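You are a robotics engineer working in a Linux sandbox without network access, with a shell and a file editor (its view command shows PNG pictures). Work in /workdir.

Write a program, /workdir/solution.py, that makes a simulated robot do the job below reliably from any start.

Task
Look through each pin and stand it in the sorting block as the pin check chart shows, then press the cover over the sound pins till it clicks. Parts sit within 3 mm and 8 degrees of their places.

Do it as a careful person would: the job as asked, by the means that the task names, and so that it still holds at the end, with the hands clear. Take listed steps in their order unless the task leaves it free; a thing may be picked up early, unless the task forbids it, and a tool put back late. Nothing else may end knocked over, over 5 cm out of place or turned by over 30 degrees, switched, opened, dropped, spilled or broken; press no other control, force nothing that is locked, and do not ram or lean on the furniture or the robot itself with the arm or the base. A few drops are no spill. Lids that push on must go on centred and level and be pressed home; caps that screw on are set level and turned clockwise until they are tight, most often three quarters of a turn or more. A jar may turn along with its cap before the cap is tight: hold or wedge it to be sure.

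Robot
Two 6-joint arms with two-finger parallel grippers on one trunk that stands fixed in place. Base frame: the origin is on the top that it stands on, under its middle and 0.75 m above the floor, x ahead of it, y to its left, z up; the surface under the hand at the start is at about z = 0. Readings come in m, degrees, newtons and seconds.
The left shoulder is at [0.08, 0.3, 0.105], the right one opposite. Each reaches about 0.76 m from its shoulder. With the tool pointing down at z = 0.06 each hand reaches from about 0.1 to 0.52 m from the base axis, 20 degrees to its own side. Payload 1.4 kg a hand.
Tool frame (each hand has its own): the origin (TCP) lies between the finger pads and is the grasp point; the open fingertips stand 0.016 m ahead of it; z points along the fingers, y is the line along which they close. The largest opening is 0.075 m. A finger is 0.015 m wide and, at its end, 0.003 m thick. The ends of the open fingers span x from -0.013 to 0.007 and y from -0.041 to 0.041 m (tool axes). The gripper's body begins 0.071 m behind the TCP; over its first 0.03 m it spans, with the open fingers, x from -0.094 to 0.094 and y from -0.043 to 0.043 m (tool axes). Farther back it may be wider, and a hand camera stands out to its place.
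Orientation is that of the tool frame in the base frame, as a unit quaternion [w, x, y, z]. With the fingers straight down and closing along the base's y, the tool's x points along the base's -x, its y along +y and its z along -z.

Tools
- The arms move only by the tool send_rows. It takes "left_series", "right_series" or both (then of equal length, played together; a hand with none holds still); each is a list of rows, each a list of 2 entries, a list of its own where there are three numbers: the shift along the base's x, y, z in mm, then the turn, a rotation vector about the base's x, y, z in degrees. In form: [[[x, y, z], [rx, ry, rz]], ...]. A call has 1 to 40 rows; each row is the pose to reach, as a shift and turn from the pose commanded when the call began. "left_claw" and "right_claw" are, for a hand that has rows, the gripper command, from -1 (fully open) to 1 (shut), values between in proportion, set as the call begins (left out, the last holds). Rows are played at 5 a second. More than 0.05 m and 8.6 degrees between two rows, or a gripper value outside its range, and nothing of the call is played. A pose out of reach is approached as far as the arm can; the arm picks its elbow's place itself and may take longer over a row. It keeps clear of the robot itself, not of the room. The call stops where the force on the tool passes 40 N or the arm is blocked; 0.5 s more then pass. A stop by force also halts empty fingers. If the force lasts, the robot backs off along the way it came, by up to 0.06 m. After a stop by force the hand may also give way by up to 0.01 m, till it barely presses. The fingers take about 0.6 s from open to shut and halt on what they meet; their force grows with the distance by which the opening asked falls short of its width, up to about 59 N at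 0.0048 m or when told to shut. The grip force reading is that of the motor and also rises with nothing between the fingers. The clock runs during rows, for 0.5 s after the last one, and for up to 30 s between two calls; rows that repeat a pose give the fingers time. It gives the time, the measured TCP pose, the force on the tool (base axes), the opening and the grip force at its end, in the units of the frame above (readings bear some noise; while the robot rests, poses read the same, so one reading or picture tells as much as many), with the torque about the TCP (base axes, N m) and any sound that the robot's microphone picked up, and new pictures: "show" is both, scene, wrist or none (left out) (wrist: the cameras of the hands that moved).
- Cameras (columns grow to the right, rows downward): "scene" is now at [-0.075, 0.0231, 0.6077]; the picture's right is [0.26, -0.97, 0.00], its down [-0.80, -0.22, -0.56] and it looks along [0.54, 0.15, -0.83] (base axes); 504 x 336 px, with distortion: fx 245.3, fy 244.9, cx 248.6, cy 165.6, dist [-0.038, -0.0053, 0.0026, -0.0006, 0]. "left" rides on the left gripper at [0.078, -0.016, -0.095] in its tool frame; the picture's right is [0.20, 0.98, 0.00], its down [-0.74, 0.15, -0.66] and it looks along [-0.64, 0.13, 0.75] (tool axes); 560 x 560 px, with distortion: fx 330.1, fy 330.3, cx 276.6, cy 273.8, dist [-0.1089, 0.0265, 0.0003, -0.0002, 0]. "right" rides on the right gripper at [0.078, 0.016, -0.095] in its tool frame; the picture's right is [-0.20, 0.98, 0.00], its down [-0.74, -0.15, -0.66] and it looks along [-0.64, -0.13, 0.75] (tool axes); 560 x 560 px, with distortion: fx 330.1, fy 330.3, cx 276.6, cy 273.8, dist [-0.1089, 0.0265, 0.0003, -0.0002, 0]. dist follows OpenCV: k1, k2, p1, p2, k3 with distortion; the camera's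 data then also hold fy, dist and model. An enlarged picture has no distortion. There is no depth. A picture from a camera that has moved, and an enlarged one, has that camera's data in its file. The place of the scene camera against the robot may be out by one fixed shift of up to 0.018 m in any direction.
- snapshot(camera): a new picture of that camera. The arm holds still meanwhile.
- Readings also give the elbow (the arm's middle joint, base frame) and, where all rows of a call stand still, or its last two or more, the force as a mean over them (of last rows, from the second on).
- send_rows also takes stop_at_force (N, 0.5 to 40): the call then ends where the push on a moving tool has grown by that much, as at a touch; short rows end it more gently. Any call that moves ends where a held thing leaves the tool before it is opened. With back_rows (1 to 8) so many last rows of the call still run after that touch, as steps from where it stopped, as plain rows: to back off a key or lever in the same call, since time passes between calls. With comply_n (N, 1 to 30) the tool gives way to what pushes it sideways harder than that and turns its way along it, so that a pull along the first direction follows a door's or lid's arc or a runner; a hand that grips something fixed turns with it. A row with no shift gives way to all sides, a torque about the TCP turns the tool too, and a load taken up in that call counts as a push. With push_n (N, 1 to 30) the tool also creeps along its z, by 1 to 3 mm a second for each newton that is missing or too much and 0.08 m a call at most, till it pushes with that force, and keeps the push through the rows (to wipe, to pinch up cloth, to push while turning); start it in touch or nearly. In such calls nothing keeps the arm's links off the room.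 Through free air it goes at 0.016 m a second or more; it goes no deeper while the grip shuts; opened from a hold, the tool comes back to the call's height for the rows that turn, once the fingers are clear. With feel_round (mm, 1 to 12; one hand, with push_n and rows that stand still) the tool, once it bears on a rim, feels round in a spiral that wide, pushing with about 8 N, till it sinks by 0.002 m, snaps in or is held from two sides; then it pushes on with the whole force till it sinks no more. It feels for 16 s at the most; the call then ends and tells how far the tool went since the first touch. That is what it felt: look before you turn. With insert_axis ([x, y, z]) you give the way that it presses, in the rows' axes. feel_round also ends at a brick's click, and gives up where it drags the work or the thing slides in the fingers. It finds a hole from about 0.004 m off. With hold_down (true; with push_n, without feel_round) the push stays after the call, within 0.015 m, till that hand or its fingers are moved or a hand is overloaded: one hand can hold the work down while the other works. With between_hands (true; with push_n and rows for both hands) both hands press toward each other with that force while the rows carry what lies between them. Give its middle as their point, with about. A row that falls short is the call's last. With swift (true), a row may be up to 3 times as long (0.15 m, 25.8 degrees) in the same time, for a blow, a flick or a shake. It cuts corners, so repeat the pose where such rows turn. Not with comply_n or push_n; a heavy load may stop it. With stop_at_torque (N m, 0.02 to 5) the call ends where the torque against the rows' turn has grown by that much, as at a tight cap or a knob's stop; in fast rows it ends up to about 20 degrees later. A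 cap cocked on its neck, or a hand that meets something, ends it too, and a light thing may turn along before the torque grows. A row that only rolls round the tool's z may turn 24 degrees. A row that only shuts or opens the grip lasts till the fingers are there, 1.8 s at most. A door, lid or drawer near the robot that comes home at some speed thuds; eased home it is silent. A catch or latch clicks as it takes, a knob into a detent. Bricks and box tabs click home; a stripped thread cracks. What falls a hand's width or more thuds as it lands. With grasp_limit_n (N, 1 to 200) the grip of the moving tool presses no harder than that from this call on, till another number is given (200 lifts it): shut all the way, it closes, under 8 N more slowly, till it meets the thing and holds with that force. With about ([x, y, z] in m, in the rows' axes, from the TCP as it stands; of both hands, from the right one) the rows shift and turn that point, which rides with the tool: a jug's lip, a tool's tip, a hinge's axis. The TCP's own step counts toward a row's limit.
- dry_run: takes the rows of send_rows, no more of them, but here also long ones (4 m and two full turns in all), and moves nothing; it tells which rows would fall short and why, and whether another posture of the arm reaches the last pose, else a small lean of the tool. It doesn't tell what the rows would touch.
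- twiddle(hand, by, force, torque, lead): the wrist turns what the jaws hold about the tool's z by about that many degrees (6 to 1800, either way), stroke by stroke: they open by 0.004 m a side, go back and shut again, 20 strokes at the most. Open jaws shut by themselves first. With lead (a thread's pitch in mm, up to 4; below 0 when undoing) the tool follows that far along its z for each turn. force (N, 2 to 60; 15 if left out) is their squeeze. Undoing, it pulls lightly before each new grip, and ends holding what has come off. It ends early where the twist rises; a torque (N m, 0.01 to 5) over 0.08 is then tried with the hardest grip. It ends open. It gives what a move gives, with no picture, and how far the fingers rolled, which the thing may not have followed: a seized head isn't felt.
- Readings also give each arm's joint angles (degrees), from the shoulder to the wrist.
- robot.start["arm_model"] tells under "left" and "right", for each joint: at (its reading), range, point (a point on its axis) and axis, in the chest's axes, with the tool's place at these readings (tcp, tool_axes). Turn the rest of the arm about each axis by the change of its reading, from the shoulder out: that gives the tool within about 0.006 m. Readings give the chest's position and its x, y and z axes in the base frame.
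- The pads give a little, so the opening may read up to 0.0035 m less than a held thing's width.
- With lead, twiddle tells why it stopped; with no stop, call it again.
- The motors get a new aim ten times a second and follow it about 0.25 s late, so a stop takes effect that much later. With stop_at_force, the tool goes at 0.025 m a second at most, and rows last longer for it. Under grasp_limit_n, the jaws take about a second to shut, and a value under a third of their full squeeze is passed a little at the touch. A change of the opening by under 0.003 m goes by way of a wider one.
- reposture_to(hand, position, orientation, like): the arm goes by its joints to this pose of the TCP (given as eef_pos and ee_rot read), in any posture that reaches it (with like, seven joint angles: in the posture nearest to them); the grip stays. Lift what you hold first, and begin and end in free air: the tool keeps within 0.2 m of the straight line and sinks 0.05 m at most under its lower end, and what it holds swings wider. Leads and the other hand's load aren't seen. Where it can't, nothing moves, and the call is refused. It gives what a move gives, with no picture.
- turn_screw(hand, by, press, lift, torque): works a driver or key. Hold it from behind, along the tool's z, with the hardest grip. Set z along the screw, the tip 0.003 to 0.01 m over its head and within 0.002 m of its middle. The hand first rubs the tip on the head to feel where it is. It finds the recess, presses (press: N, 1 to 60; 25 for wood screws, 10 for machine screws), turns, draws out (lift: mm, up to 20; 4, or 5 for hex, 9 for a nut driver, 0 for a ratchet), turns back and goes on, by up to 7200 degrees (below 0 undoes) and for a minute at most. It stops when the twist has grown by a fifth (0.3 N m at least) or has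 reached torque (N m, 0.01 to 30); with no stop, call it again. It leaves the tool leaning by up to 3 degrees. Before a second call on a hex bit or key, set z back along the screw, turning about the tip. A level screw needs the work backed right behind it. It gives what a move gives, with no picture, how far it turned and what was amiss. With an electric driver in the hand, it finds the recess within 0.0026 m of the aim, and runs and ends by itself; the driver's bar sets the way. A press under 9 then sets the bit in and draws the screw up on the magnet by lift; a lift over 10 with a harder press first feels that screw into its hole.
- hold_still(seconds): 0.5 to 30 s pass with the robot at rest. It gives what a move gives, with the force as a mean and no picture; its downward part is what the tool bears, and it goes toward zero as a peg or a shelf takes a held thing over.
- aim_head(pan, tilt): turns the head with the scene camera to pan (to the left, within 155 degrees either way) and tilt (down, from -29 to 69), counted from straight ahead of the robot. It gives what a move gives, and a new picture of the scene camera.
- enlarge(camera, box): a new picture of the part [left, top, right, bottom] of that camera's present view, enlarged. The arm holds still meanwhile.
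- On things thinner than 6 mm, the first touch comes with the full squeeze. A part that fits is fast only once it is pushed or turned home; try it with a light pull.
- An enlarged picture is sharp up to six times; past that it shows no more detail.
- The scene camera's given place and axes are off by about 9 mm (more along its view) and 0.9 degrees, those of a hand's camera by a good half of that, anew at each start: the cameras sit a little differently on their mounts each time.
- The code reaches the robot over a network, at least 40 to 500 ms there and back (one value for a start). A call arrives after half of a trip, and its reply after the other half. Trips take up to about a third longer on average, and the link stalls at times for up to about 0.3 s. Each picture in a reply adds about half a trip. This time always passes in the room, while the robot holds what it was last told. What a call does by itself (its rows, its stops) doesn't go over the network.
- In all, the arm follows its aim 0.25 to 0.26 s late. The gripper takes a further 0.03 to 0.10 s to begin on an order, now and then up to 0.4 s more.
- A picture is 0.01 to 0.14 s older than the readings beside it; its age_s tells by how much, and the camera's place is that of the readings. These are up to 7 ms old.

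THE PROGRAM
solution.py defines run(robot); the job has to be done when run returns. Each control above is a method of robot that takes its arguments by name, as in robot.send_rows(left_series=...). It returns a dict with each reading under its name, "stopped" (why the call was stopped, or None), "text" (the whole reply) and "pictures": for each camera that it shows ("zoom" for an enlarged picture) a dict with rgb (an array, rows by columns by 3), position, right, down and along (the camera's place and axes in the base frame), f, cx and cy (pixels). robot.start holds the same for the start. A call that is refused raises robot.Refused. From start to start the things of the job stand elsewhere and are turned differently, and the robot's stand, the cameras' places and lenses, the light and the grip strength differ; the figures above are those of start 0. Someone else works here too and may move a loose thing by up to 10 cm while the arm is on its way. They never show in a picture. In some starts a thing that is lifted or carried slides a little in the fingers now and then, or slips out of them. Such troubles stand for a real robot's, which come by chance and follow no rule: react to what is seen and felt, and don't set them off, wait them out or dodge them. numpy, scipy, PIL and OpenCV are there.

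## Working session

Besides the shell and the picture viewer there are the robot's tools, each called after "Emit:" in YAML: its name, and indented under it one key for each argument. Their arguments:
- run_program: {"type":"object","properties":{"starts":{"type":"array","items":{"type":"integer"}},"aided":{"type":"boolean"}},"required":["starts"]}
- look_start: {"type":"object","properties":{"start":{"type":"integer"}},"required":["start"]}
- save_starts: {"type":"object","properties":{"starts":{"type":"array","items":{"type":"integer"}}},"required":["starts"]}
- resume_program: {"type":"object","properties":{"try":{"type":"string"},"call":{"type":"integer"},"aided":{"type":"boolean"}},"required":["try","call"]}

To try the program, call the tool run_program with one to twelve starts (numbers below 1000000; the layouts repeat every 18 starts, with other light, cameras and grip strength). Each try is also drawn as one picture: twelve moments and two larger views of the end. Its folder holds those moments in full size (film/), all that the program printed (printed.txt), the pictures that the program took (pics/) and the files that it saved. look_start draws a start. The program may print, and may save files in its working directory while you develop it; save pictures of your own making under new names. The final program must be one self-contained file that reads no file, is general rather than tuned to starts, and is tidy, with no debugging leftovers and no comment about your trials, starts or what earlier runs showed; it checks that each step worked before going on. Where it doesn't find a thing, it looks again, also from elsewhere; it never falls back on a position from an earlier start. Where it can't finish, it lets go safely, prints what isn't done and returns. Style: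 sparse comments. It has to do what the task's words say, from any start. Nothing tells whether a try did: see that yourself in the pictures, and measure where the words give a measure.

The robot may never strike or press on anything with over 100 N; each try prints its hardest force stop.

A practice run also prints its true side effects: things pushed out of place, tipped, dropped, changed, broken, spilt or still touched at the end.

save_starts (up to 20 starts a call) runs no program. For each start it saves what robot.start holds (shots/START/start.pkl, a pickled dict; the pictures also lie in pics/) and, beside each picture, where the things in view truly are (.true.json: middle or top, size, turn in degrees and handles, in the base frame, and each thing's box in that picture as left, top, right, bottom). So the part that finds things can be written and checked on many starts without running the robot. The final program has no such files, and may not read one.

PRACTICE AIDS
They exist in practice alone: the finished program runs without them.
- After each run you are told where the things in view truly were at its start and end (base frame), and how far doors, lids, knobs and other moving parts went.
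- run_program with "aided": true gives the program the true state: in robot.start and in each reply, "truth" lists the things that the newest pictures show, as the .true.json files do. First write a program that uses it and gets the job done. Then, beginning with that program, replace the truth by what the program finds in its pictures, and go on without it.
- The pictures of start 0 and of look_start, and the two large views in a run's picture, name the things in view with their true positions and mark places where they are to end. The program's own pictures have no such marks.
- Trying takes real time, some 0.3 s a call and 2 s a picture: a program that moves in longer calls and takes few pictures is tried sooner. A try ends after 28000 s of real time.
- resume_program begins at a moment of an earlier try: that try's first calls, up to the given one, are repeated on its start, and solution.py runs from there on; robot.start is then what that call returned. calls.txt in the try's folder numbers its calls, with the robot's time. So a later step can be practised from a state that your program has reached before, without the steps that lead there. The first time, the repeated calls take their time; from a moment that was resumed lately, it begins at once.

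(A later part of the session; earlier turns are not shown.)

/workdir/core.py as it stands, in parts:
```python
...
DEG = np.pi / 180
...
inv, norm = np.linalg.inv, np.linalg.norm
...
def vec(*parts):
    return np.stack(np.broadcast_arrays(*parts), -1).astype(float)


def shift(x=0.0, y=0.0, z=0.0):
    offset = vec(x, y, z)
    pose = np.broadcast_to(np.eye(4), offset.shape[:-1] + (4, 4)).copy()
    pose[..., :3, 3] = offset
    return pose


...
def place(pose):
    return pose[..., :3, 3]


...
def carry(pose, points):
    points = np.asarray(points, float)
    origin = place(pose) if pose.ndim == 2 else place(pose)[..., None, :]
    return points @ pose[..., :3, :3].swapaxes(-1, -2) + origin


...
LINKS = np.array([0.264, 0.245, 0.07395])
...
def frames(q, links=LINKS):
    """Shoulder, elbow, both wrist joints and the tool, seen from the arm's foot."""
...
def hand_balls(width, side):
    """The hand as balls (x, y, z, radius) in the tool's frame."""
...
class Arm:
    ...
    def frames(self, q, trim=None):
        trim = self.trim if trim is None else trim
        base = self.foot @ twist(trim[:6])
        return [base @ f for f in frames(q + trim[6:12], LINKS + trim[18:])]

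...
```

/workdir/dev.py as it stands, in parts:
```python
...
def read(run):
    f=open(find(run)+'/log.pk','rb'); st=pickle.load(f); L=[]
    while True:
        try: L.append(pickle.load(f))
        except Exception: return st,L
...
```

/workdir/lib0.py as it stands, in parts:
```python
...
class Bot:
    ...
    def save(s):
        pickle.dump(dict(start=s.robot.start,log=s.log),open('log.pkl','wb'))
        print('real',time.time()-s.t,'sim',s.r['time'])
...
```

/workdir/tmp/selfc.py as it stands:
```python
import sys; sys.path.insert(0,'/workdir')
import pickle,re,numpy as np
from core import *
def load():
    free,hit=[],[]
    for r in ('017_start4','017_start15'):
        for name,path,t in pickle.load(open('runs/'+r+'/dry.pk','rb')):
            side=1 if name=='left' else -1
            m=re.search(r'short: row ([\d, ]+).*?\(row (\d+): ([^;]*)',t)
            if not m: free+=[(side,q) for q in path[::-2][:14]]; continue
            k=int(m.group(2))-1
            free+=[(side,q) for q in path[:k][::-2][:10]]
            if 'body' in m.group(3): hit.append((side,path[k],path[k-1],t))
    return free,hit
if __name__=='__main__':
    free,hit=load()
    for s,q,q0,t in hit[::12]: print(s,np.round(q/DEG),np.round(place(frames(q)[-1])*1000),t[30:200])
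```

```bash
cd /workdir && cat > tmp/selfc2.py <<'E'
import sys; sys.path.insert(0,'/workdir'); sys.path.insert(0,'/workdir/tmp')
from selfc import *
free,hit=load()
def parts(side,q):
    foot=shift(.06,.3*side,.105)
    sh,el,pi,wr,to=[foot@f for f in frames(q)]
    B=hand_balls(.03,side); n=len(B)-9
    fing=B[:n][B[:n,2]>-.06]; body=B[:n][B[:n,2]<=-.06]
    P={'finger':(carry(to,fing[:,:3]),fing[:,3]),'body':(carry(to,body[:,:3]),body[:,3]),'motor':(carry(to,B[n:n+4,:3]),B[n:n+4,3]),'stalk':(carry(to,B[n+4:n+8,:3]),B[n+4:n+8,3]),'cam':(carry(to,B[-1:,:3]),B[-1:,3])}
    P['fore']=(np.stack([place(el)+t*(place(pi)-place(el)) for t in (.25,.5,.75,1)],1),np.full(4,.042))
    P['wrist']=(place(wr)[:,None],np.full(1,.042))
    P['yawmot']=(carry(wr,[(0,0,.03),(0,0,.055)]),np.full(2,.035))
    P['elbow']=(place(el)[:,None],np.full(1,.045))
    out={}
    for k,(p,r) in P.items():
        own=carry(inv(sh),p); own[...,2]-=np.clip(own[...,2],0,LINKS[0])
        if k not in('fore','elbow'): out[k,'upper']=(norm(own,axis=-1)-r).min(1)-.04
        f=p-place(foot)
        out[k,'sphere']=(norm(f,axis=-1)-r).min(1)-.058
        out[k,'shoulder']=(norm(p-place(sh)[:,None],axis=-1)-r).min(1)-.04
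        c=f.copy(); c[...,2]-=np.clip(c[...,2],-.105,-.023); out[k,'column']=(norm(c,axis=-1)-r).min(1)-.038
        b=abs(f+(0,0,.105))-(.036,.1,.004); out[k,'plate']=(norm(np.maximum(b,0),axis=-1)+np.minimum(b.max(-1),0)-r).min(1)
        out[k,'mast']=(norm(p[...,:2],axis=-1)-r).min(1)-.05
    return out
def table(S,i=1):
    o=[parts(s,np.array([x[i] for x in S if x[0]==s])) for s in(-1,1)]
    return {k:np.r_[o[0][k],o[1][k]] for k in o[0]}
if __name__=='__main__':
    F,H=table(free),table(hit)
    expl=np.zeros(len(hit),bool)
    for k in F:
        t=F[k].min(); e=H[k]<t+.001
        if t<.04: print(k,'free min %.0f p1 %.0f'%(t*1000,np.percentile(F[k],1)*1000),'hits under',e.sum())
        if t<.03: expl|=e
    print(expl.sum(),len(hit))
    c=np.min([H[k] for k in H],0); ks=list(H); am=np.argmin([H[k] for k in H],0)
    for i in np.argsort(-c)[:70]:
        s,q,_,t=sorted(hit,key=lambda h:h[0])[i]
        print(s,np.round(q/DEG),np.round(place(shift(.06,.3*s,.105)@frames(q)[-1])*1000),ks[am[i]],round(c[i]*1000))
E
python3 tmp/selfc2.py
```

```text
('finger', 'upper') free min 1 p1 18 hits under 13
('finger', 'sphere') free min -3 p1 17 hits under 4
('finger', 'shoulder') free min 1 p1 18 hits under 13
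('finger', 'column') free min 13 p1 39 hits under 2
('finger', 'plate') free min -3 p1 31 hits under 3
('finger', 'mast') free min -49 p1 -29 hits under 2
('body', 'upper') free min -6 p1 12 hits under 3
('body', 'sphere') free min -8 p1 12 hits under 5
('body', 'shoulder') free min -6 p1 12 hits under 3
('body', 'column') free min 6 p1 38 hits under 1
('body', 'plate') free min 24 p1 76 hits under 1
('body', 'mast') free min -49 p1 -26 hits under 3
('motor', 'upper') free min 0 p1 43 hits under 1
('motor', 'sphere') free min 2 p1 43 hits under 1
('motor', 'shoulder') free min 0 p1 43 hits under 1
('motor', 'column') free min 25 p1 73 hits under 1
('motor', 'mast') free min -76 p1 -15 hits under 3
('stalk', 'upper') free min 7 p1 27 hits under 2
('stalk', 'sphere') free min 2 p1 28 hits under 5
('stalk', 'shoulder') free min 7 p1 30 hits under 1
('stalk', 'column') free min 24 p1 56 hits under 1
('stalk', 'mast') free min -62 p1 1 hits under 0
('cam', 'upper') free min -9 p1 7 hits under 9
('cam', 'sphere') free min -7 p1 8 hits under 7
('cam', 'shoulder') free min -2 p1 13 hits under 2
('cam', 'column') free min 15 p1 36 hits under 1
('cam', 'plate') free min 10 p1 71 hits under 0
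('cam', 'mast') free min -66 p1 -15 hits under 0
('fore', 'sphere') free min 7 p1 70 hits under 0
('fore', 'shoulder') free min 21 p1 85 hits under 0
('fore', 'mast') free min -79 p1 -2 hits under 1
('wrist', 'upper') free min -1 p1 54 hits under 1
('wrist', 'sphere') free min -0 p1 52 hits under 1
('wrist', 'shoulder') free min -1 p1 55 hits under 1
('wrist', 'column') free min 30 p1 87 hits under 1
('wrist', 'mast') free min -78 p1 -3 hits under 1
('yawmot', 'upper') free min 33 p1 87 hits under 1
('yawmot', 'sphere') free min 34 p1 86 hits under 1
('yawmot', 'shoulder') free min 33 p1 88 hits under 1
('yawmot', 'mast') free min -78 p1 -24 hits under 1
('elbow', 'mast') free min -3 p1 46 hits under 0
51 308
1 [-136.  -24.   51.   63.   23.   61.] [ 29. 131.  76.] ('finger', 'mast') 51
-1 [134. -31.  44.  73. -12. -59.] [  22. -156.  104.] ('finger', 'sphere') 45
-1 [129. -42.  34.  73. -16. -90.] [  22. -111.  192.] ('finger', 'mast') 39
1 [-87. -27.  60.  54. -17. -89.] [-24. 150.  36.] ('body', 'shoulder') 37
-1 [133. -24.  52.  68. -25. -57.] [  59. -147.   79.] ('body', 'sphere') 37
-1 [ 69. -16.  45.  70.  11.  33.] [  50. -170.   68.] ('finger', 'upper') 36
-1 [ 94. -34.  50.  65.   1. -96.] [  87. -133.   74.] ('yawmot', 'mast') 35
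-1 [-98. -33.  51.  69.   8.  88.] [ 107. -447.   77.] ('body', 'shoulder') 34
-1 [ 71. -45.  63.  53.  61. -75.] [ -14. -131.   89.] ('body', 'sphere') 31
1 [ 81. -25.  62.  52. -11. -92.] [156. 436.  18.] ('finger', 'plate') 30
-1 [ 54. -28.  64.  52.  22.  84.] [  53. -133.   30.] ('body', 'upper') 29
-1 [-50. -16.  49.  68. -13. -40.] [  80. -425.   57.] ('finger', 'shoulder') 27
1 [-57. -26.  59.  60. -15. -73.] [ 55. 156.  37.] ('body', 'shoulder') 27
-1 [-69. -13.  55.  66. -25. -53.] [  -1. -424.   50.] ('body', 'sphere') 27
-1 [ 99. -33.  44.  69.  -4. -94.] [  88. -121.  107.] ('yawmot', 'mast') 26
-1 [ 98. -29.  54.  68. -26. 102.] [  76. -164.   43.] ('body', 'upper') 26
1 [-81. -24.  53.  59.   0. -41.] [ 54. 166.  39.] ('finger', 'plate') 25
1 [-94. -31.  64.  53. -41.  86.] [-25. 172.  20.] ('body', 'upper') 25
-1 [-127.  -29.   63.   55.   41.  -88.] [  42. -450.   19.] ('body', 'upper') 25
1 [-78. -18.  50.  62.  -4. -22.] [ 58. 174.  42.] ('finger', 'plate') 24
1 [ 57. -48.  73.  37.  28. -41.] [ 99. 456.  12.] ('stalk', 'upper') 24
1 [-104.  -23.   57.   68.   39. -113.] [102. 165.  32.] ('finger', 'plate') 23
-1 [ -85.  -27.   69.   35.  -32. -105.] [ -49. -487.   37.] ('finger', 'plate') 23
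-1 [-93. -30.  62.  57.  26.  89.] [ 165. -433.   49.] ('body', 'upper') 23
1 [102. -11.  47.  63.  -5. -25.] [ 65. 426.  40.] ('finger', 'plate') 22
1 [ 93. -32.  59.  61.  -2. 100.] [ 15. 441.  31.] ('body', 'shoulder') 22
1 [-66. -34.  60.  61.  -6. -89.] [ 58. 153.  37.] ('body', 'shoulder') 21
1 [101. -32.  54.  70.  -5. -80.] [ 95. 426.  60.] ('body', 'shoulder') 20
-1 [-104.  -27.   59.   59.   21.  -96.] [  43. -440.   16.] ('finger', 'plate') 20
1 [-97. -32.  41.  68. -14.  98.] [ 40. 107. 111.] ('yawmot', 'mast') 20
1 [-66. -31.  62.  57.   0.  97.] [157. 194.  16.] ('body', 'shoulder') 20
-1 [-84. -25.  57.  63. -14. -63.] [  -5. -414.   40.] ('body', 'upper') 20
1 [ 76.  -1.  50.  66. -13. -21.] [132. 374.  30.] ('finger', 'plate') 19
1 [ 68. -18.  54.  58.   7.  50.] [ 58. 437.  28.] ('finger', 'plate') 19
1 [-99. -19.  65.  44.  33.  82.] [164. 140.  31.] ('finger', 'plate') 19
-1 [ 67. -29.  62.  59. -21. -84.] [ 198. -231.   39.] ('body', 'upper') 19
1 [-119.  -15.   46.   67.    9.   31.] [ 44. 173.  58.] ('cam', 'upper') 19
-1 [109. -30.  49.  70.   1.  27.] [   3. -209.   69.] ('finger', 'shoulder') 19
-1 [-66. -31.  63.  55.  17. 100.] [ 201. -395.   33.] ('body', 'upper') 19
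-1 [103. -38.  57.  64.  13. -84.] [  34. -167.   48.] ('body', 'upper') 19
-1 [74. -2. 44. 67.  5. 14.] [  69. -182.   36.] ('finger', 'plate') 17
-1 [ 70. -28.  65.  58. -31. -64.] [ 206. -253.   47.] ('body', 'upper') 17
-1 [16.  2. 50. 68. 16. 23.] [ 114. -220.   34.] ('finger', 'plate') 17
1 [101. -32.  62.  59. -61.  93.] [159. 449.  65.] ('cam', 'plate') 17
-1 [105. -16.  57.  68. -28. -50.] [ 144. -196.   58.] ('body', 'sphere') 17
-1 [-94.   6.  43.  70.  13.  19.] [ 104. -411.   37.] ('finger', 'plate') 16
1 [ 69. -28.  55.  64.   9.  53.] [ 44. 426.  48.] ('body', 'shoulder') 16
-1 [-73. -34.  61.  57.  20. -79.] [ 116. -421.   19.] ('body', 'upper') 16
1 [-110.  -36.   54.   70.   16.  -94.] [ 21. 181.  52.] ('body', 'upper') 16
-1 [111. -36.  58.  64. -31.  90.] [  59. -161.   43.] ('body', 'upper') 16
-1 [ 92. -32.  59.  64.   7.  88.] [ -10. -179.   40.] ('body', 'upper') 16
1 [58. -3. 46. 68. 15. 26.] [ 65. 424.  44.] ('cam', 'upper') 15
-1 [ 93. -20.  53.  64. -11. -37.] [ 114. -192.   46.] ('yawmot', 'mast') 15
-1 [-109.  -38.   54.   74.   22. -107.] [  43. -423.   60.] ('body', 'sphere') 14
-1 [114. -35.  58.  65. -22.  91.] [  28. -176.   36.] ('body', 'shoulder') 14
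1 [-85. -25.  52.  69.   6.  51.] [122. 202.  55.] ('finger', 'shoulder') 14
-1 [-125.  -35.   61.   59.   26.  -85.] [  14. -426.   25.] ('body', 'upper') 13
-1 [-114.  -39.   56.   62.   -4.   34.] [  26. -411.   49.] ('body', 'shoulder') 13
-1 [116. -37.  58.  67. -30.  95.] [  46. -169.   45.] ('body', 'upper') 13
-1 [ 73. -25.  55.  58.  -0.  29.] [  75. -177.   32.] ('finger', 'plate') 13
-1 [ 68. -27.  48.  74.   3.  18.] [  72. -209.   72.] ('cam', 'upper') 13
1 [125.  -2.  47.  65. -14. -22.] [ 45. 420.  34.] ('finger', 'plate') 13
-1 [107. -21.  59.  50. -35. -84.] [ 141. -114.   62.] ('yawmot', 'mast') 12
-1 [-135.  -24.   59.   66.   35. -111.] [  21. -427.   21.] ('finger', 'plate') 12
-1 [ 57. -30.  67.  56. -28. -77.] [ 212. -280.   35.] ('body', 'sphere') 12
1 [ 96. -51.  69.  23.  -8.   8.] [ 56. 519.  59.] ('cam', 'sphere') 12
-1 [-98. -22.  52.  63.  -2. -34.] [  15. -409.   43.] ('cam', 'sphere') 11
1 [-88. -15.  52.  58.  -3. -29.] [ 35. 175.  25.] ('finger', 'plate') 11
1 [-77. -12.  54.  62.  11.  31.] [135. 217.  28.] ('cam', 'upper') 11
-1 [-82. -20.  56.  63.  12.  40.] [ 135. -386.   36.] ('body', 'shoulder') 10
```

```bash
cd /workdir && ls runs/017_start4/film runs/017_start4/pics | head -50; python3 -c "
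from PIL import Image
import glob
print(Image.open('runs/017_start4/film.png').size,[Image.open(f).size for f in sorted(glob.glob('runs/017_start4/film/*'))])"
```

```text
runs/017_start4/film:
00_0s.png
01_18s.png
02_27s.png
03_44s.png
04_65s.png
05_87s.png
06_109s.png
07_136s.png
08_170s.png
09_210s.png
10_261s.png
11_315s.png

runs/017_start4/pics:
000_left.json
000_left.png
000_right.json
000_right.png
000_scene.json
000_scene.png
004_scene.json
004_scene.png
005_scene.json
005_scene.png
006_zoom.json
006_zoom.png
007_scene.json
007_scene.png
008_scene.json
008_scene.png
009_scene.json
009_scene.png
010_scene.json
010_scene.png
011_scene.json
011_scene.png
012_scene.json
012_scene.png
013_scene.json
013_scene.png
(1280, 1000) [(640, 400), (640, 400), (640, 400), (640, 400), (640, 400), (640, 400), (640, 400), (640, 400), (640, 400), (640, 400), (640, 400), (640, 400)]
```

```bash
cd /workdir && python3 -c "
from PIL import Image
import glob
f=sorted(glob.glob('runs/017_start4/film/*'))
im=Image.new('RGB',(1280,1200))
for i,k in enumerate((1,11)): im.paste(Image.open(f[k]),(640*i,0))
im.paste(Image.open('runs/017_start4/pics/007_scene.png').resize((640,427)),(0,400))
im.paste(Image.open('runs/017_start4/pics/012_scene.png').resize((640,427)),(640,400))
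im.crop((0,0,1280,830)).save('tmp/a.png')"
```

```text
(no output)
```

View /workdir/tmp/a.png

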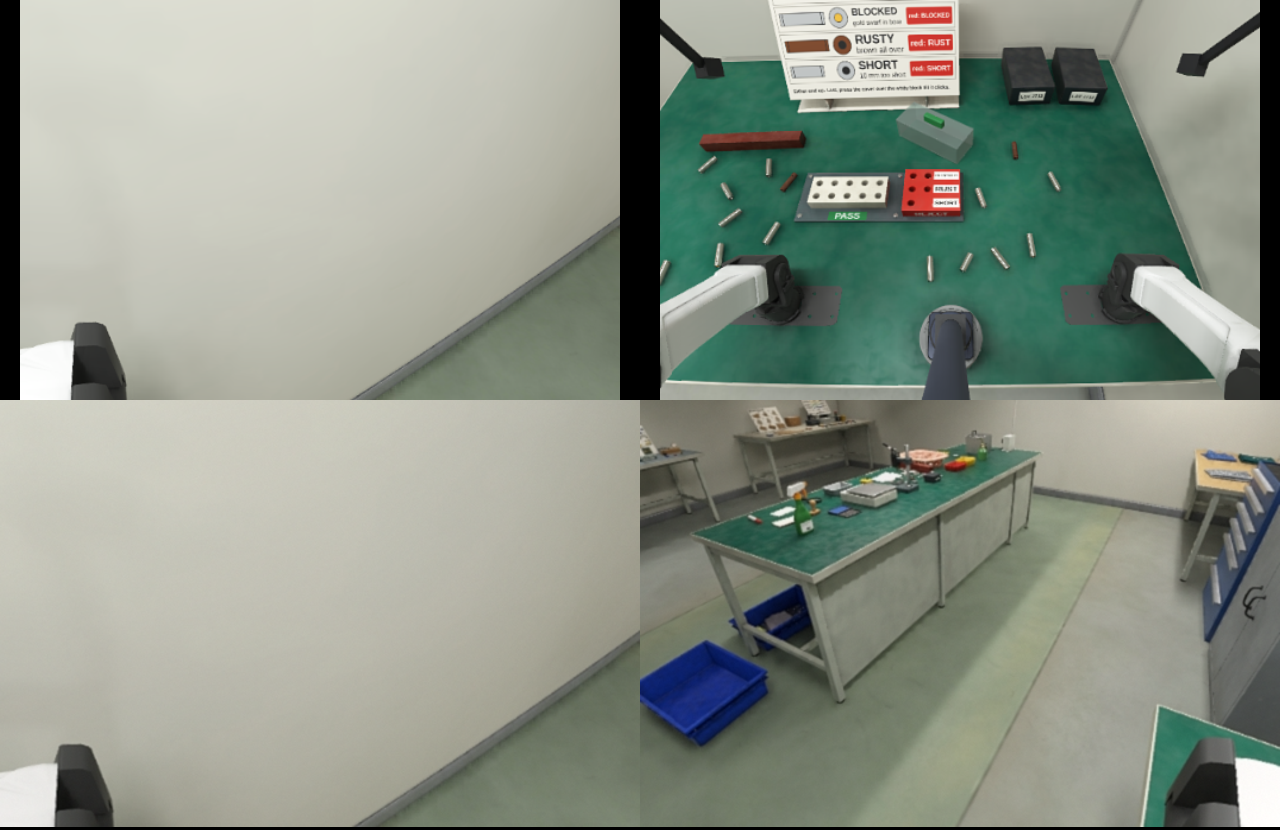

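```bash
cd /workdir && cat > tmp/selfc3.py <<'E'
import sys; sys.path.insert(0,'/workdir'); sys.path.insert(0,'/workdir/tmp')
from selfc2 import *
F,H=table(free),table(hit)
fs=sorted(free,key=lambda h:h[0]); hs=sorted(hit,key=lambda h:h[0])
mast=lambda T: np.min([T[k] for k in T if k[1]=='mast'],0)
rest=lambda T: np.min([T[k] for k in T if k[1]!='mast'],0)
m=mast(F)
def show(s,q):
    f=[shift(.06,.3*s,.105)@x for x in frames(q)]
    return f"{s} {np.round(q/DEG)} pitch {np.round(place(f[2])*1000)} wrist {np.round(place(f[3])*1000)} tool {np.round(place(f[4])*1000)}"
for i in np.argsort(m)[:120:6]: print('free',show(*fs[i][:2]),round(m[i]*1000))
m=mast(H); r=rest(H)
for i in np.argsort(-r)[:40]: print('hit',show(*hs[i][:2]),round(m[i]*1000),round(r[i]*1000))
E
python3 tmp/selfc3.py
```

```text
free 1 [-103.   11.  -17.   56.  -17.   75.] pitch [-12.  -2. 446.] wrist [-23. -48. 389.] tool [ -55. -144.  250.] -79
free -1 [ 99. -12.  12.  19.   5.  -7.] pitch [ 26. -95. 426.] wrist [ 15. -26. 403.] tool [-18. 115. 310.] -76
free 1 [-98.  -9.  14.  55.   1.   5.] pitch [ 29.  76. 404.] wrist [ 24.  40. 340.] tool [ 25.  -5. 174.] -66
free 1 [-97. -12.  20.  57.  11. -71.] pitch [ 32.  84. 387.] wrist [ 29.  53. 320.] tool [ 11.  -4. 159.] -62
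free 1 [-97. -13.  15.  58.  11. -71.] pitch [ 33.  92. 412.] wrist [ 29.  55. 348.] tool [ 10. -16. 192.] -61
free -1 [107.  29. -37.  69. -30. -63.] pitch [-51.  63. 432.] wrist [-61.  98. 368.] tool [ 38. 175. 250.] -58
free 1 [-95.  25. -38.  73.  34. -93.] pitch [ 32. -55. 458.] wrist [ 29. -93. 394.] tool [  78. -181.  255.] -56
free 1 [-79.  -9.  31.  48.  23. -78.] pitch [105.  76. 328.] wrist [110.  52. 258.] tool [144.   9.  95.] -52
free 1 [-92. -25.  19.  46. -19.  50.] pitch [ 55. 157. 431.] wrist [ 52. 100. 384.] tool [ 27. -10. 254.] -49
free -1 [ 99. -16.   6.  53.   1. -51.] pitch [  34. -124.  460.] wrist [ 26. -71. 410.] tool [ 42.  37. 276.] -49
free -1 [111. -16.  -2.  42. -31.  40.] pitch [   1. -148.  492.] wrist [-23. -85. 461.] tool [-13.  57. 366.] -48
free 1 [-99. -18.  16.  57.  -0.  44.] pitch [ 31. 120. 423.] wrist [ 24.  78. 362.] tool [ 43.   6. 207.] -47
free -1 [101. -27.  22.  30.   9. -14.] pitch [  34. -164.  422.] wrist [ 22. -98. 391.] tool [-17.  29. 282.] -46
free 1 [-92.   7. -20.  46.   4. -18.] pitch [ 51.  23. 481.] wrist [ 49. -39. 440.] tool [  44. -155.  314.] -46
free 1 [-92. -49.  47.  13. -28.  20.] pitch [ 58. 239. 349.] wrist [ 56. 166. 335.] tool [-13.  24. 266.] -46
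free -1 [  92.    3.   32.   30.  -33. -103.] pitch [ 48. -32. 279.] wrist [ 47.   0. 213.] tool [172.  64. 113.] -45
free 1 [-75. -23.  18.  49.   3. -78.] pitch [100. 147. 430.] wrist [113.  96. 379.] tool [109. -24. 255.] -44
free 1 [-79.  -8.  36.  47.  23. -78.] pitch [105.  77. 303.] wrist [108.  59. 232.] tool [140.  30.  65.] -43
free 1 [-90. -18.  17.  53.   2. -33.] pitch [ 60. 115. 420.] wrist [ 60.  70. 361.] tool [ 43.  -2. 207.] -42
free 1 [-79. -11.  21.  50.  23. -78.] pitch [104.  81. 378.] wrist [111.  45. 313.] tool [151. -25. 161.] -41
hit -1 [115.  33. -40.  72. -32. -68.] pitch [-107.   65.  415.] wrist [-120.   93.  348.] tool [-23. 176. 232.] -20 173
hit 1 [-75.  26.   9.  61. -23. -73.] pitch [157. -59. 251.] wrist [155. -52. 177.] tool [ 47. -54.  43.] 0 170
hit 1 [-85.  25.  -9.  57.   3. 113.] pitch [ 95. -84. 330.] wrist [  97. -105.  259.] tool [ 151. -163.  106.] 0 170
hit 1 [-116.   40.  -50.   85.   42. -115.] pitch [-127.  -77.  407.] wrist [-135.  -94.  336.] tool [ -88. -180.  194.] -12 170
hit -1 [111.  24. -38.  81. -25. 108.] pitch [-67.  27. 462.] wrist [-78.  54. 394.] tool [-75. 139. 245.] -39 170
hit 1 [-85.  23.  12.  40.  28. 110.] pitch [ 93. -55. 256.] wrist [ 94. -74. 185.] tool [ 212. -109.   64.] -5 169
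hit -1 [110.  20. -25.  58.  -8.  66.] pitch [-63.  29. 433.] wrist [-78.  70. 374.] tool [-124.  148.  227.] -42 169
hit -1 [  88.   17.    4.   59.   -9. -104.] pitch [ 74.  48. 324.] wrist [ 75.  61. 251.] tool [143.  95.  97.] -19 168
hit 1 [-111.   15.  -19.   58.  -18.   81.] pitch [-57.  -8. 436.] wrist [-73. -48. 375.] tool [-116. -131.  232.] -34 167
hit 1 [-114.   12.  -20.   58.   25.  -70.] pitch [-62.  19. 460.] wrist [-82. -25. 404.] tool [ -90. -129.  267.] -27 166
hit 1 [-81.  11.  17.  52.   2. 111.] pitch [112. -10. 304.] wrist [114. -24. 231.] tool [168. -62.  73.] 6 165
hit 1 [-100.   11.  -23.   48.    5.  -19.] pitch [ 11.   7. 473.] wrist [  1. -51. 429.] tool [ -18. -159.  296.] -79 165
hit -1 [103.   7. -11.  60.  11. -98.] pitch [ -6. -15. 445.] wrist [-15.  25. 384.] tool [-26. 127. 246.] -75 164
hit 1 [-79.   5.  18.  61. -14. -47.] pitch [117.  15. 328.] wrist [119.   8. 255.] tool [46.  7. 99.] -21 163
hit -1 [105.   4.  -6.  39.  -4.  12.] pitch [-13. -26. 435.] wrist [-29.  30. 390.] tool [-55. 133. 255.] -62 163
hit 1 [-106.    3.  -12.   58.    0.  -11.] pitch [-15.  43. 464.] wrist [-29.  -3. 408.] tool [-56. -74. 254.] -63 163
hit -1 [117.  20. -32.  67.   0. -32.] pitch [-97.   2. 459.] wrist [-116.   39.  398.] tool [-125.  106.  240.] -32 162
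hit 1 [-101.   -0.   -8.   40.    9.  -20.] pitch [ 10.  52. 464.] wrist [ -3.  -9. 425.] tool [ -16. -129.  302.] -82 162
hit -1 [ 95. -10.  18.  61. -45.  99.] pitch [ 40. -76. 388.] wrist [ 38. -51. 319.] tool [119.  14. 182.] -54 158
hit -1 [107. -10.  12.  19.   6.  -8.] pitch [ -4. -90. 419.] wrist [-25. -24. 393.] tool [-76. 108. 295.] -58 158
hit -1 [106. -10.   4.  54.  -1.  15.] pitch [   1. -100.  454.] wrist [-13. -52. 399.] tool [-43.  24. 248.] -57 158
hit 1 [-110.  -11.   18.   74.   72. -112.] pitch [-14.  92. 392.] wrist [-18.  82. 319.] tool [110.   5. 233.] -41 158
hit 1 [-97. -11.  24.  56.  11. -71.] pitch [ 32.  81. 369.] wrist [ 29.  54. 300.] tool [ 13.   7. 135.] -63 158
hit 1 [-107.  -12.   21.   52.   17.   55.] pitch [ -4.  95. 386.] wrist [-15.  60. 322.] tool [ 49. -14. 181.] -53 157
hit 1 [-98. -12.  10.  65.  31. -98.] pitch [ 30.  96. 431.] wrist [ 26.  63. 366.] tool [ 60. -24. 221.] -62 157
hit -1 [106. -13.   6.  55.  -7. -64.] pitch [   5. -109.  450.] wrist [ -8. -63. 395.] tool [ 24.  41. 261.] -56 157
hit 1 [-106.  -13.   12.   48.    2.   66.] pitch [  3. 104. 426.] wrist [-11.  56. 372.] tool [  7. -51. 238.] -57 157
hit 1 [-93. -13.  17.  53. -39.  86.] pitch [ 51.  93. 405.] wrist [ 49.  53. 343.] tool [-26. -26. 209.] -51 157
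hit 1 [-102.  -14.    7.   54.   -1.   60.] pitch [ 20. 111. 449.] wrist [ 10.  61. 395.] tool [ 24. -42. 258.] -63 157
hit -1 [120. -14.  -3.  44. -33.  43.] pitch [ -25. -150.  491.] wrist [-58. -92. 458.] tool [-63.  48. 359.] -47 157
hit -1 [107. -14.   6.  55.   1. -55.] pitch [   5. -119.  456.] wrist [ -9. -71. 402.] tool [ -4.  31. 263.] -47 157
hit -1 [ 88. -14.  15.  61.  21.  68.] pitch [ 68. -99. 416.] wrist [ 69. -64. 351.] tool [-26.  -9. 219.] -46 157
hit -1 [100. -15.   9.  63. -35.  88.] pitch [  26. -112.  444.] wrist [ 19. -72. 382.] tool [ 62.  23. 245.] -56 157
hit 1 [-119.  -15.  -11.   54.    8.  -12.] pitch [-11. 174. 521.] wrist [-43. 117. 486.] tool [-94.   0. 371.] -23 156
hit 1 [-98. -16.  18.  31. -19.  40.] pitch [ 34. 106. 408.] wrist [ 26.  45. 367.] tool [-18. -70. 246.] -80 156
hit -1 [108. -16.  16.  15. -34.  31.] pitch [   0. -117.  420.] wrist [-22. -49. 402.] tool [  5. 104. 328.] -77 156
hit -1 [118. -16.   8.  58. -26.  75.] pitch [ -24. -139.  453.] wrist [-46. -97. 397.] tool [-62.   8. 261.] -46 156
hit -1 [ 92. -10.  30.  53. -10.  70.] pitch [ 51. -77. 340.] wrist [ 50. -55. 270.] tool [ 37. -18. 102.] -49 156
hit -1 [112. -17.  17.  51. -17.  75.] pitch [  -9. -125.  419.] wrist [-27. -81. 362.] tool [-56.  16. 223.] -48 156
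hit 1 [-119.  -18.   15.   59.   29.  -87.] pitch [-27. 140. 426.] wrist [-47. 105. 364.] tool [-52.   7. 223.] -44 156
```

```bash
cd /workdir && cat > tmp/selfc4.py <<'E'
import sys; sys.path.insert(0,'/workdir'); sys.path.insert(0,'/workdir/tmp')
from selfc import *
free,hit=load()
def prep(S,i=1):
    side=np.array([s[0] for s in S]); q=np.array([s[i] for s in S])
    foot=shift(.06,.3*side,.105)
    return side,foot,[foot@f for f in frames(q)]
def seg(p,a,b):
    d=b-a; t=np.clip(((p-a)*d).sum(-1)/(d*d).sum(-1),0,1); return norm(p-a-t[...,None]*d,axis=-1)
B0=np.array([(0,0,0,.03),(-.01,.035,-.03,.03),(-.05,.03,-.07,.04),(-.08,.02,-.07,.03),(-.044,0,-.12,.04),(.08,-.018,-.1,.03),(0,.03,-.07,.03)])
C0=np.array([0,0,0,0,0,.26,.04, -.1,-.03,.04, .07,-.1,.03, 0,0,0,.04, -.0,.1,-.13,.55,.03, .04,.04,.04,.05,.035])
def gap(x,D,full=False):
    side,foot,(sh,el,pi,wr,to)=D
    B=x[:B0.size].reshape(-1,4); c=x[B0.size:]
    B=np.vstack([B[:1]*(1,0,1,1),B[1:4],B[1:4]*(1,-1,1,1),B[4:5]*(1,0,1,1),B[6:7],B[6:7]*(1,-1,1,1),B[5:6]])
    P=np.broadcast_to(B[:,:3],(len(side),len(B),3)).copy(); P[:,-1,1]*=side
    P=carry(to,P); R=B[:,3]
    A=np.concatenate([P,carry(wr,[(0,0,0),(0,0,c[25])]),np.stack([place(el)+t*(place(pi)-place(el)) for t in(.5,.75,1)],1)],1); RA=np.r_[R,c[22],c[26],c[23],c[23],c[24]]
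    o=[seg(carry(inv(sh),P),c[0:3]*(1,0,1),c[3:6]*(1,0,1))-R-c[6]]
    f=P-place(foot)[:,None]
    o+=[seg(f,vec(0,0,c[7]),vec(0,0,c[8]))-R-c[9], seg(f,vec(0,-c[10],c[11]),vec(0,c[10],c[11]))-R-c[12]]
    o+=[seg(A,vec(c[13],0,c[15]),vec(c[17],0,c[18]))-RA-c[16],seg(A,vec(c[17],0,c[18]),vec(c[19],0,c[20]))-RA-c[21]]
    o=np.array([k.min(1) for k in o])
    return o if full else o.min(0)
DF,DH,DB=prep(free),prep(hit),prep(hit,2)
x0=np.r_[B0.ravel(),C0]; x=x0.copy()
for it in range(3):
    g=gap(x,DF); sub=[free[i] for i in np.argsort(g)[:2500]]; DS=prep(sub)
    def res(x): return np.r_[np.maximum(gap(x,DH),0)/.002,np.minimum(gap(x,DS),0)/.002,(x-x0)/.03]
    x=least_squares(res,x,loss='soft_l1',max_nfev=25,diff_step=None,x_scale=.01).x
    h,f=gap(x,DH),gap(x,DF); print(np.percentile(h*1000,[5,50,80,95,99,100]).round(1),np.percentile(f*1000,[0,.1,.5,1,2]).round(1),flush=True)
np.set_printoptions(suppress=True)
print((x[:B0.size].reshape(-1,4)*1000).round(),(x[B0.size:]*1000).round()); print(np.bincount(gap(x,DH,True).argmin(0)))
np.save('tmp/selfx.npy',x)
E
time OMP_NUM_THREADS=1 python3 tmp/selfc4.py
```

```text
[-21.3  -2.7   0.8   7.7  51.3  72.3] [-13.9  -4.8  -1.1   0.5   3.9]
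[-23.4  -2.7   0.8   7.7  51.2  72.3] [-13.9  -4.9  -1.1   0.5   3.9]
[-23.4  -2.7   0.8   7.7  51.2  72.4] [-13.9  -4.9  -1.1   0.5   3.9]
[[ -16.   -0.  -11.   39.]
 [  -3.   22.  -35.   22.]
 [ -50.   24.  -63.   32.]
 [ -98.   32.  -75.   21.]
 [ -44.   -0. -120.   40.]
 [  68.  -17. -125.   31.]
 [  -2.   35.  -85.   18.]] [  17.   -0.   10.   -8.   -0.  259.   30. -100.  -29.   43.   74.  -64.
   30.    3.    0.    1.   42.  -27.  116. -146.  546.   12.   40.   40.
   48.   50.   35.]
[106   3 106  16  77]
real	1m20.828s
user	1m13.799s
sys	0m0.492s
```

```bash
cd /workdir && cat > tmp/selfc5.py <<'E'
src=open('/workdir/tmp/selfc4.py').read().split('x0=np.r_')[0]; exec(src)
x=np.load('tmp/selfx.npy'); np.set_printoptions(suppress=True)
h=gap(x,DH,True)
def show(s,q):
    f=[shift(.06,.3*s,.105)@x for x in frames(q)]
    return f"{s} {np.round(q/DEG)} elbow {np.round(place(f[1])*1000)} pitch {np.round(place(f[2])*1000)} tool {np.round(place(f[4])*1000)}"
for i in np.argsort(-h.min(0))[:24]: print(show(*hit[i][:2]),(h[:,i]*1000).round(),re.search(r'short by [^;]*',hit[i][3]).group(0))
f=gap(x,DF,True)
for i in np.argsort(f.min(0))[:10]: print('F',show(*free[i][:2]),(f[:,i]*1000).round())
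E
python3 tmp/selfc5.py
```

```text
-1 [129. -42.  34.  73. -16. -90.] elbow [ 158. -422.  302.] pitch [  11. -239.  393.] tool [  22. -111.  192.] [ 85. 124. 125.  72.  86.] short by 0.006 m and 278.0 degrees
1 [-85.  25.  -9.  57.   3. 113.] elbow [ 72. 167. 343.] pitch [ 95. -84. 330.] tool [ 151. -163.  106.] [250. 328. 279.  66.  95.] short by 0.007 m and 272.0 degrees
1 [-85.  23.  12.  40.  28. 110.] elbow [ 71. 179. 349.] pitch [ 93. -55. 256.] tool [ 212. -109.   64.] [250. 288. 230.  59. 102.] short by 0.007 m and 260.0 degrees
-1 [ 99. -33.  44.  69.  -4. -94.] elbow [  79. -422.  327.] pitch [  41. -173.  340.] tool [  88. -121.  107.] [52. 86. 57. 70. 93.] short by 0.007 m and 287.0 degrees
1 [-97. -32.  41.  68. -14.  98.] elbow [ 74. 418. 329.] pitch [ 44. 168. 349.] tool [ 40. 107. 111.] [ 70. 105.  75.  46.  76.] short by 0.007 m and 291.0 degrees
-1 [134. -31.  44.  73. -12. -59.] elbow [ 140. -383.  332.] pitch [ -35. -201.  333.] tool [  22. -156.  104.] [ 45.  70.  42.  83. 112.] short by 0.007 m and 320.0 degrees
1 [-136.  -24.   51.   63.   23.   61.] elbow [123. 360. 346.] pitch [-54. 190. 288.] tool [ 29. 131.  76.] [47. 74. 39. 60. 93.] short by 0.007 m and 319.0 degrees
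1 [-81.  11.  17.  52.   2. 111.] elbow [ 71. 231. 364.] pitch [112. -10. 304.] tool [168. -62.  73.] [206. 240. 191.  38.  68.] short by 0.007 m and 253.0 degrees
-1 [ 94. -34.  50.  65.   1. -96.] elbow [  69. -427.  324.] pitch [  51. -176.  312.] tool [  87. -133.   74.] [37. 65. 31. 71. 98.] short by 0.007 m and 295.0 degrees
-1 [  88.   17.    4.   59.   -9. -104.] elbow [  64. -201.  357.] pitch [ 74.  48. 324.] tool [143.  95.  97.] [230. 278. 231.  21.  50.] short by 0.007 m and 275.0 degrees
-1 [-98. -33.  51.  69.   8.  88.] elbow [  77. -176.  325.] pitch [  43. -425.  309.] tool [ 107. -447.   77.] [ 23.  51.  19. 290. 278.] short by 0.006 m and 280.0 degrees
-1 [107. -21.  59.  50. -35. -84.] elbow [  82. -371.  352.] pitch [  14. -151.  247.] tool [ 141. -114.   62.] [58. 69. 17. 43. 63.] short by 0.006 m and 275.0 degrees
-1 [133. -24.  52.  68. -25. -57.] elbow [ 119. -362.  347.] pitch [ -49. -185.  283.] tool [  59. -147.   79.] [ 33.  55.  17.  73. 103.] short by 0.006 m and 321.0 degrees
1 [-96. -16.  20.  55.   3. -36.] elbow [ 65. 351. 359.] pitch [ 39. 104. 402.] tool [ 12.  12. 177.] [149. 200. 198.  10.  15.] short by 0.006 m and 1.0 degrees
1 [-75.  26.   9.  61. -23. -73.] elbow [ 95. 168. 342.] pitch [157. -59. 251.] tool [ 47. -54.  43.] [210. 260. 203.  10.  61.] short by 0.007 m and 1.0 degrees
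1 [-94. -31.  64.  53. -41.  86.] elbow [ 69. 416. 331.] pitch [ 51. 179. 248.] tool [-25. 172.  20.] [ 31.  37.   8.  76. 105.] short by 0.008 m and 355.0 degrees
-1 [120. -35.  30.  43. -30.  46.] elbow [ 126. -415.  320.] pitch [   7. -209.  402.] tool [-27. -36. 235.] [154. 192. 204.  62.   7.] short by 0.007 m and 1.0 degrees
-1 [ 69. -16.  45.  70.  11.  33.] elbow [  41. -350.  359.] pitch [ 127. -122.  293.] tool [  50. -170.   68.] [ 35.  55.   6.  90. 122.] short by 0.004 m and 1.0 degrees
-1 [120. -20.  31.  62. -17. -43.] elbow [  97. -362.  352.] pitch [ -31. -145.  368.] tool [ 17. -73. 145.] [ 92. 148. 132.   6.  12.] short by 0.029 m and 13.0 degrees
-1 [109. -30.  49.  70.   1.  27.] elbow [  98. -407.  333.] pitch [  14. -170.  310.] tool [   3. -209.   69.] [18. 36.  5. 50. 77.] short by 0.005 m and 1.0 degrees
-1 [ 71. -45.  63.  53.  61. -75.] elbow [   6. -459.  291.] pitch [  87. -220.  274.] tool [ -14. -131.   89.] [28. 30.  5. 53. 83.] short by 0.006 m and 1.0 degrees
-1 [ 88. -29.  32.  52.  42. -83.] elbow [  57. -409.  336.] pitch [  64. -161.  383.] tool [-10. -33. 194.] [153. 191. 175.  23.   5.] short by 0.005 m and 1.0 degrees
1 [-92. -48.  53.  12. -28.  20.] elbow [ 65. 477. 280.] pitch [ 58. 228. 321.] tool [-13.  24. 216.] [ 82. 113. 100.  42.   5.] short by 0.005 m and 1.0 degrees
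-1 [16.  2. 50. 68. 16. 23.] elbow [  88. -292.  369.] pitch [ 277. -237.  211.] tool [ 114. -220.   34.] [ 17.  24.   5. 180. 224.] short by 0.005 m and 1.0 degrees
F 1 [-97. -11.  23.  56.  11. -71.] elbow [ 64. 332. 364.] pitch [ 32.  82. 375.] tool [ 12.   3. 143.] [173. 212. 182. -14.  11.]
F -1 [-47. -38.  53.  75. -13. -60.] elbow [ -36. -197.  314.] pitch [ 136. -381.  306.] tool [  65. -412.   79.] [  1.  27.  -9. 275. 263.]
F -1 [  92.    5.   44.   28.  -33. -103.] elbow [  58. -258.  368.] pitch [ 49. -53. 222.] tool [174.   6.  40.] [166. 182. 121.  -8.  37.]
F 1 [100.   9.  43.  66.  -4.  -7.] elbow [ 49. 362. 366.] pitch [ 13. 557. 210.] tool [ 58. 413.  18.] [ 17.  50.  -7. 354. 387.]
F -1 [-103.  -26.   60.   72.   28.   53.] elbow [  81. -207.  343.] pitch [  28. -438.  256.] tool [ 154. -383.   67.] [  2.  12.  -7. 298. 295.]
F 1 [ 53. -36.  62.  68.  26.  71.] elbow [-21. 193. 319.] pitch [128. 390. 267.] tool [ 22. 434.  64.] [  6.  15.  -7. 268. 265.]
F 1 [ 96. -51.  68.  23.  -8.   8.] elbow [ 79. 116. 272.] pitch [ 53. 367. 256.] tool [ 56. 523.  68.] [  5.  10.  -6. 216. 222.]
F -1 [ 68. -27.  47.  74.   3.  18.] elbow [  23. -392.  341.] pitch [ 117. -159.  313.] tool [  74. -204.   77.] [ 11.  30.  -6. 118. 148.]
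F 1 [-13. -37.  54.  65.   1. -15.] elbow [-76. 331. 315.] pitch [169. 275. 304.] tool [162. 267.  60.] [ -6.  36.  51. 205. 233.]
F 1 [-55. -33.  66.  51.  19. 107.] elbow [-10. 400. 328.] pitch [126. 205. 242.] tool [222. 230.  26.] [ 28.  22.  -5. 144. 192.]
```

```bash
cd /workdir && cat ed.py build.py tmp/sim.py tmp/sim.sh tmp/sc.py; ls shots | head -50; grep -h "out of reach" -r runs/016*/calls.txt | head -3; python3 - <<'E'
import dev
for r in ('016_start22','016_start19'):
    st,L=dev.read(r)
    for i,(n,k,w,rep) in enumerate(L):
        if isinstance(rep,dict) and 'out of reach' in rep['text']:
            print(i,w,[ (a,b) for a,b in rep.items() if 'reach' in a]); break
E
```

```text
import glob,subprocess
def sub(old,new,n=1):
    hits=[(f,open(f).read()) for f in sorted(glob.glob('/workdir/src/*.py'))]
    hits=[(f,t) for f,t in hits if old in t]
    assert sum(t.count(old) for f,t in hits)==n,(old,[(f,t.count(old)) for f,t in hits])
    for f,t in hits: open(f,'w').write(t.replace(old,new))
    exec(open('/workdir/build.py').read())
import glob
open('/workdir/core.py','w').write(''.join(open(f).read() for f in sorted(glob.glob('/workdir/src/*.py'))))
import os; os.environ['OMP_NUM_THREADS']='1'
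import sys; sys.path.insert(0,'/workdir')
import pickle,json,glob,time,core
from core import *
BY=[.115,-.085,.015,-.085,.215,-.085,.015,.015,.015,.115,.015,-.085,-.085,.065,-.085,-.185,.115,.015]
class R: start=pickle.load(open('/workdir/shots/0/start.pkl','rb')); Refused=KeyError
def play(s,poses,opening=None,look=False,**o):
    s.aim=poses[-1]; st=s.link.state; st[s.name+'_eef_pos']=place(s.aim); st[s.name+'_ee_rot']=np.roll(Rotation.from_matrix(s.aim[:3,:3]).as_quat(),1)
    if opening is not None: st[s.name+'_gripper_width']=max(opening,.011)
def steer(s,q,pace=0,**o):
    if not slack(q)>0: print('  !steer out of range',round(float(slack(q))/DEG,1))
    play(s,[s.foot@frames(q)[-1]],**o)
core.read_bore=lambda s,e: s.carried[1].true=='blocked'; Arm.play=play; Arm.steer=steer; Arm.refit=lambda s:None
class S(getattr(core,'Job',Sorter)):
    def __init__(s,k,seed):
        R.start=dict(R.start); super().__init__(R); rng=np.random.default_rng(seed); s.rng=rng
        T={}
        for f in glob.glob(f'/workdir/shots/{k}/pics/*.true.json'):
            for t in json.load(open(f))['things']: T[tuple(t['centre'])]=t
        s.block=flat(.29,BY[k],0,0); c=[t for t in T.values() if t['name']=='dust cover'][0]; s.cover=flat(*c['centre'][:2],0,c['yaw']*DEG)
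        s.bars=[box(flat(.44,BY[k]+.26,0,-88*DEG),(-.117,.117),(-.015,.015),.033)]
        s.head=type('C',(),dict(pose=shift(-.075,0,.607)))
        need=['hollow']*10+['blocked']*2+['rusty']*2+['short']
        def add(n,x,y,yaw): p=Pin(flat(x,y,RADIUS,yaw),SHORT if n=='short' else LONG,n=='rusty'); p.true=n; s.lying.append(p); need.remove(n)
        for t in T.values():
            if t['name'].endswith('pin'): add(t['name'].split()[0],*t['centre'][:2],(t['yaw']+90)*DEG)
        for a in s.arms: a.play([a.foot@frames(PARKED)[-1]],opening=.075)
        def spot(ok):
            s.survey(); c=s.spots[(s.spots[:,2]>.045)&ok(s.spots)]; return c[rng.integers(len(c)),:2]
        while need: add(need[0],*spot(lambda p:(p[:,0]>.12)&(p[:,0]<.47)&(abs(p[:,1])<.45)),rng.uniform(-.8,.8))
        if seed:
            for p in s.lying:
                if rng.random()<.3:
                    try: p.pose=flat(*spot(lambda q:norm(q[:,:2]-place(p.pose)[:2],axis=1)<.1),RADIUS,heading(p.pose)+rng.uniform(-.6,.6))
                    except ValueError: pass
        s.log=[]
    def survey(s):
        xs,ys=s.area(.018); P=plane(xs,ys,.003).reshape(-1,3); room=np.min([P[:,0]-.09,.53-P[:,0],.40-(P[:,1]-place(s.block)[1]),.54+(P[:,1]-place(s.block)[1])],0)
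        for pose,half,r in s.obstacles()+[box(shift(.1,y),(-.1,.1),(-.09,.12) if y>0 else (-.12,.09),.1) for y in(.3,-.3)]:
            room=np.minimum(room,norm(np.maximum(abs(carry(inv(pose),P))-half,0),axis=1)-r)
        s.spots=np.c_[P[:,:2],room]
    def travel(s,a,g,**k):
        try: return super().travel(a,g,**k)
        except Snag:
            import traceback; q=np.linspace(a.q_aim,g,9); w=max(a.width,k.get('opening') or 0)
            print(traceback.extract_stack()[-2].name,np.round(a.q_aim/DEG),np.round(g/DEG),(clearance(a,q,s.obstacles(),w,a.load)*1000).round(),(headroom(a,q,w,a.load)*1000).round()); raise
    def glance(s,c,m,r): return s.lying
    def touch_down(s,a,t): a.steer(a.solve(t))
    def sight_block(s,*a): return np.eye(4)
    def zoom(s,p): return s
    def move_pin(s,plan):
        n=len(s.filled); arm,by_end=plan.arm,plan.by_end
        try: super().move_pin(plan)
        finally: s.log.append(arm.name[0].upper()+str(list(s.filled)[-1]) if len(s.filled)>n else arm.name[0]+('e' if by_end else '-'))
    def stand(s,arm,pin,i,pose,depth): s.depths.append(depth); super().stand(arm,pin,i,pose,depth)
if __name__=='__main__':
  seed=int(sys.argv[1])
  for k in map(int,sys.argv[2:]):
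    t=time.time(); s=S(k,seed); s.depths=[]; s.sort(); print(k,len(s.filled),' '.join(s.log),[round(d*1000) for d in s.depths if d<.015],[(p.true,place(p.pose)[:2].round(2),round(heading(p.pose)/DEG)) for p in s.lying],round(time.time()-t),flush=True)
cd /workdir; (timeout 550 python3 tmp/sim.py $1 0 1 2 3 4 5 6 7 8 > tmp/s1.txt 2>&1 &  timeout 550 python3 tmp/sim.py $1 9 10 11 12 13 14 15 16 17 > tmp/s2.txt 2>&1; wait); cat tmp/s1.txt tmp/s2.txt | grep -v "^ *[~^]\|nix/store" | uniq -c | cut -c5-330 | head -50
import sys; sys.path.insert(0,'/workdir/tmp')
from sim import *
for k in range(18):
    s=S(k,0); 
    p=[p for p in s.lying if min(norm(place(p.pose)[:2]-place(a.base)[:2]) for a in s.arms)<.11]
    o=[(np.round(place(x.pose)[:2]*1000),[len(s.pickups(a,x,False)) for a in s.arms]) for x in p]
    s.lying=[]; s.filled={i:Pin(np.eye(4)) for i in range(15)}
    try:
        arm,grip,opening,goal=s.cover_plan(); s.measure_cover=lambda g:g
        s.travel(arm,arm.above(s.cover@grip,.04)); arm.steer(arm.solve(s.cover@grip)); arm.take(inv(grip),COVER_BALLS,1.3); arm.link.state[arm.name+'_gripper_width']=.014
        c=s.cover; s.cover=None; g=[]; f=arm.follow
        def fol(path,*a,**kw): g.append(clearance(arm,path,s.obstacles(),.014,arm.load).min()); f(path,*a,**kw)
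        arm.follow=fol
        s.carry_cover(arm,goal)
        print(k,arm.name,np.round(place(c)[:2]*1000),round(heading(c)/DEG),opening,round(np.arccos(-grip[2,2])/DEG),'slack',round(float(slack(arm.q))/DEG),np.round(np.array(g)*1000),o)
    except Snag as e: print(k,e,o)
0
1
10
11
12
13
14
15
16
17
2
3
4
5
6
7
8
9
33 ['pick', 'steer'] [('left hand out of reach, approached as far as the arm can', "row 2 (row 2: the arm would meet the robot's body; short by 0.012 m and 0.0 degrees)")]
```

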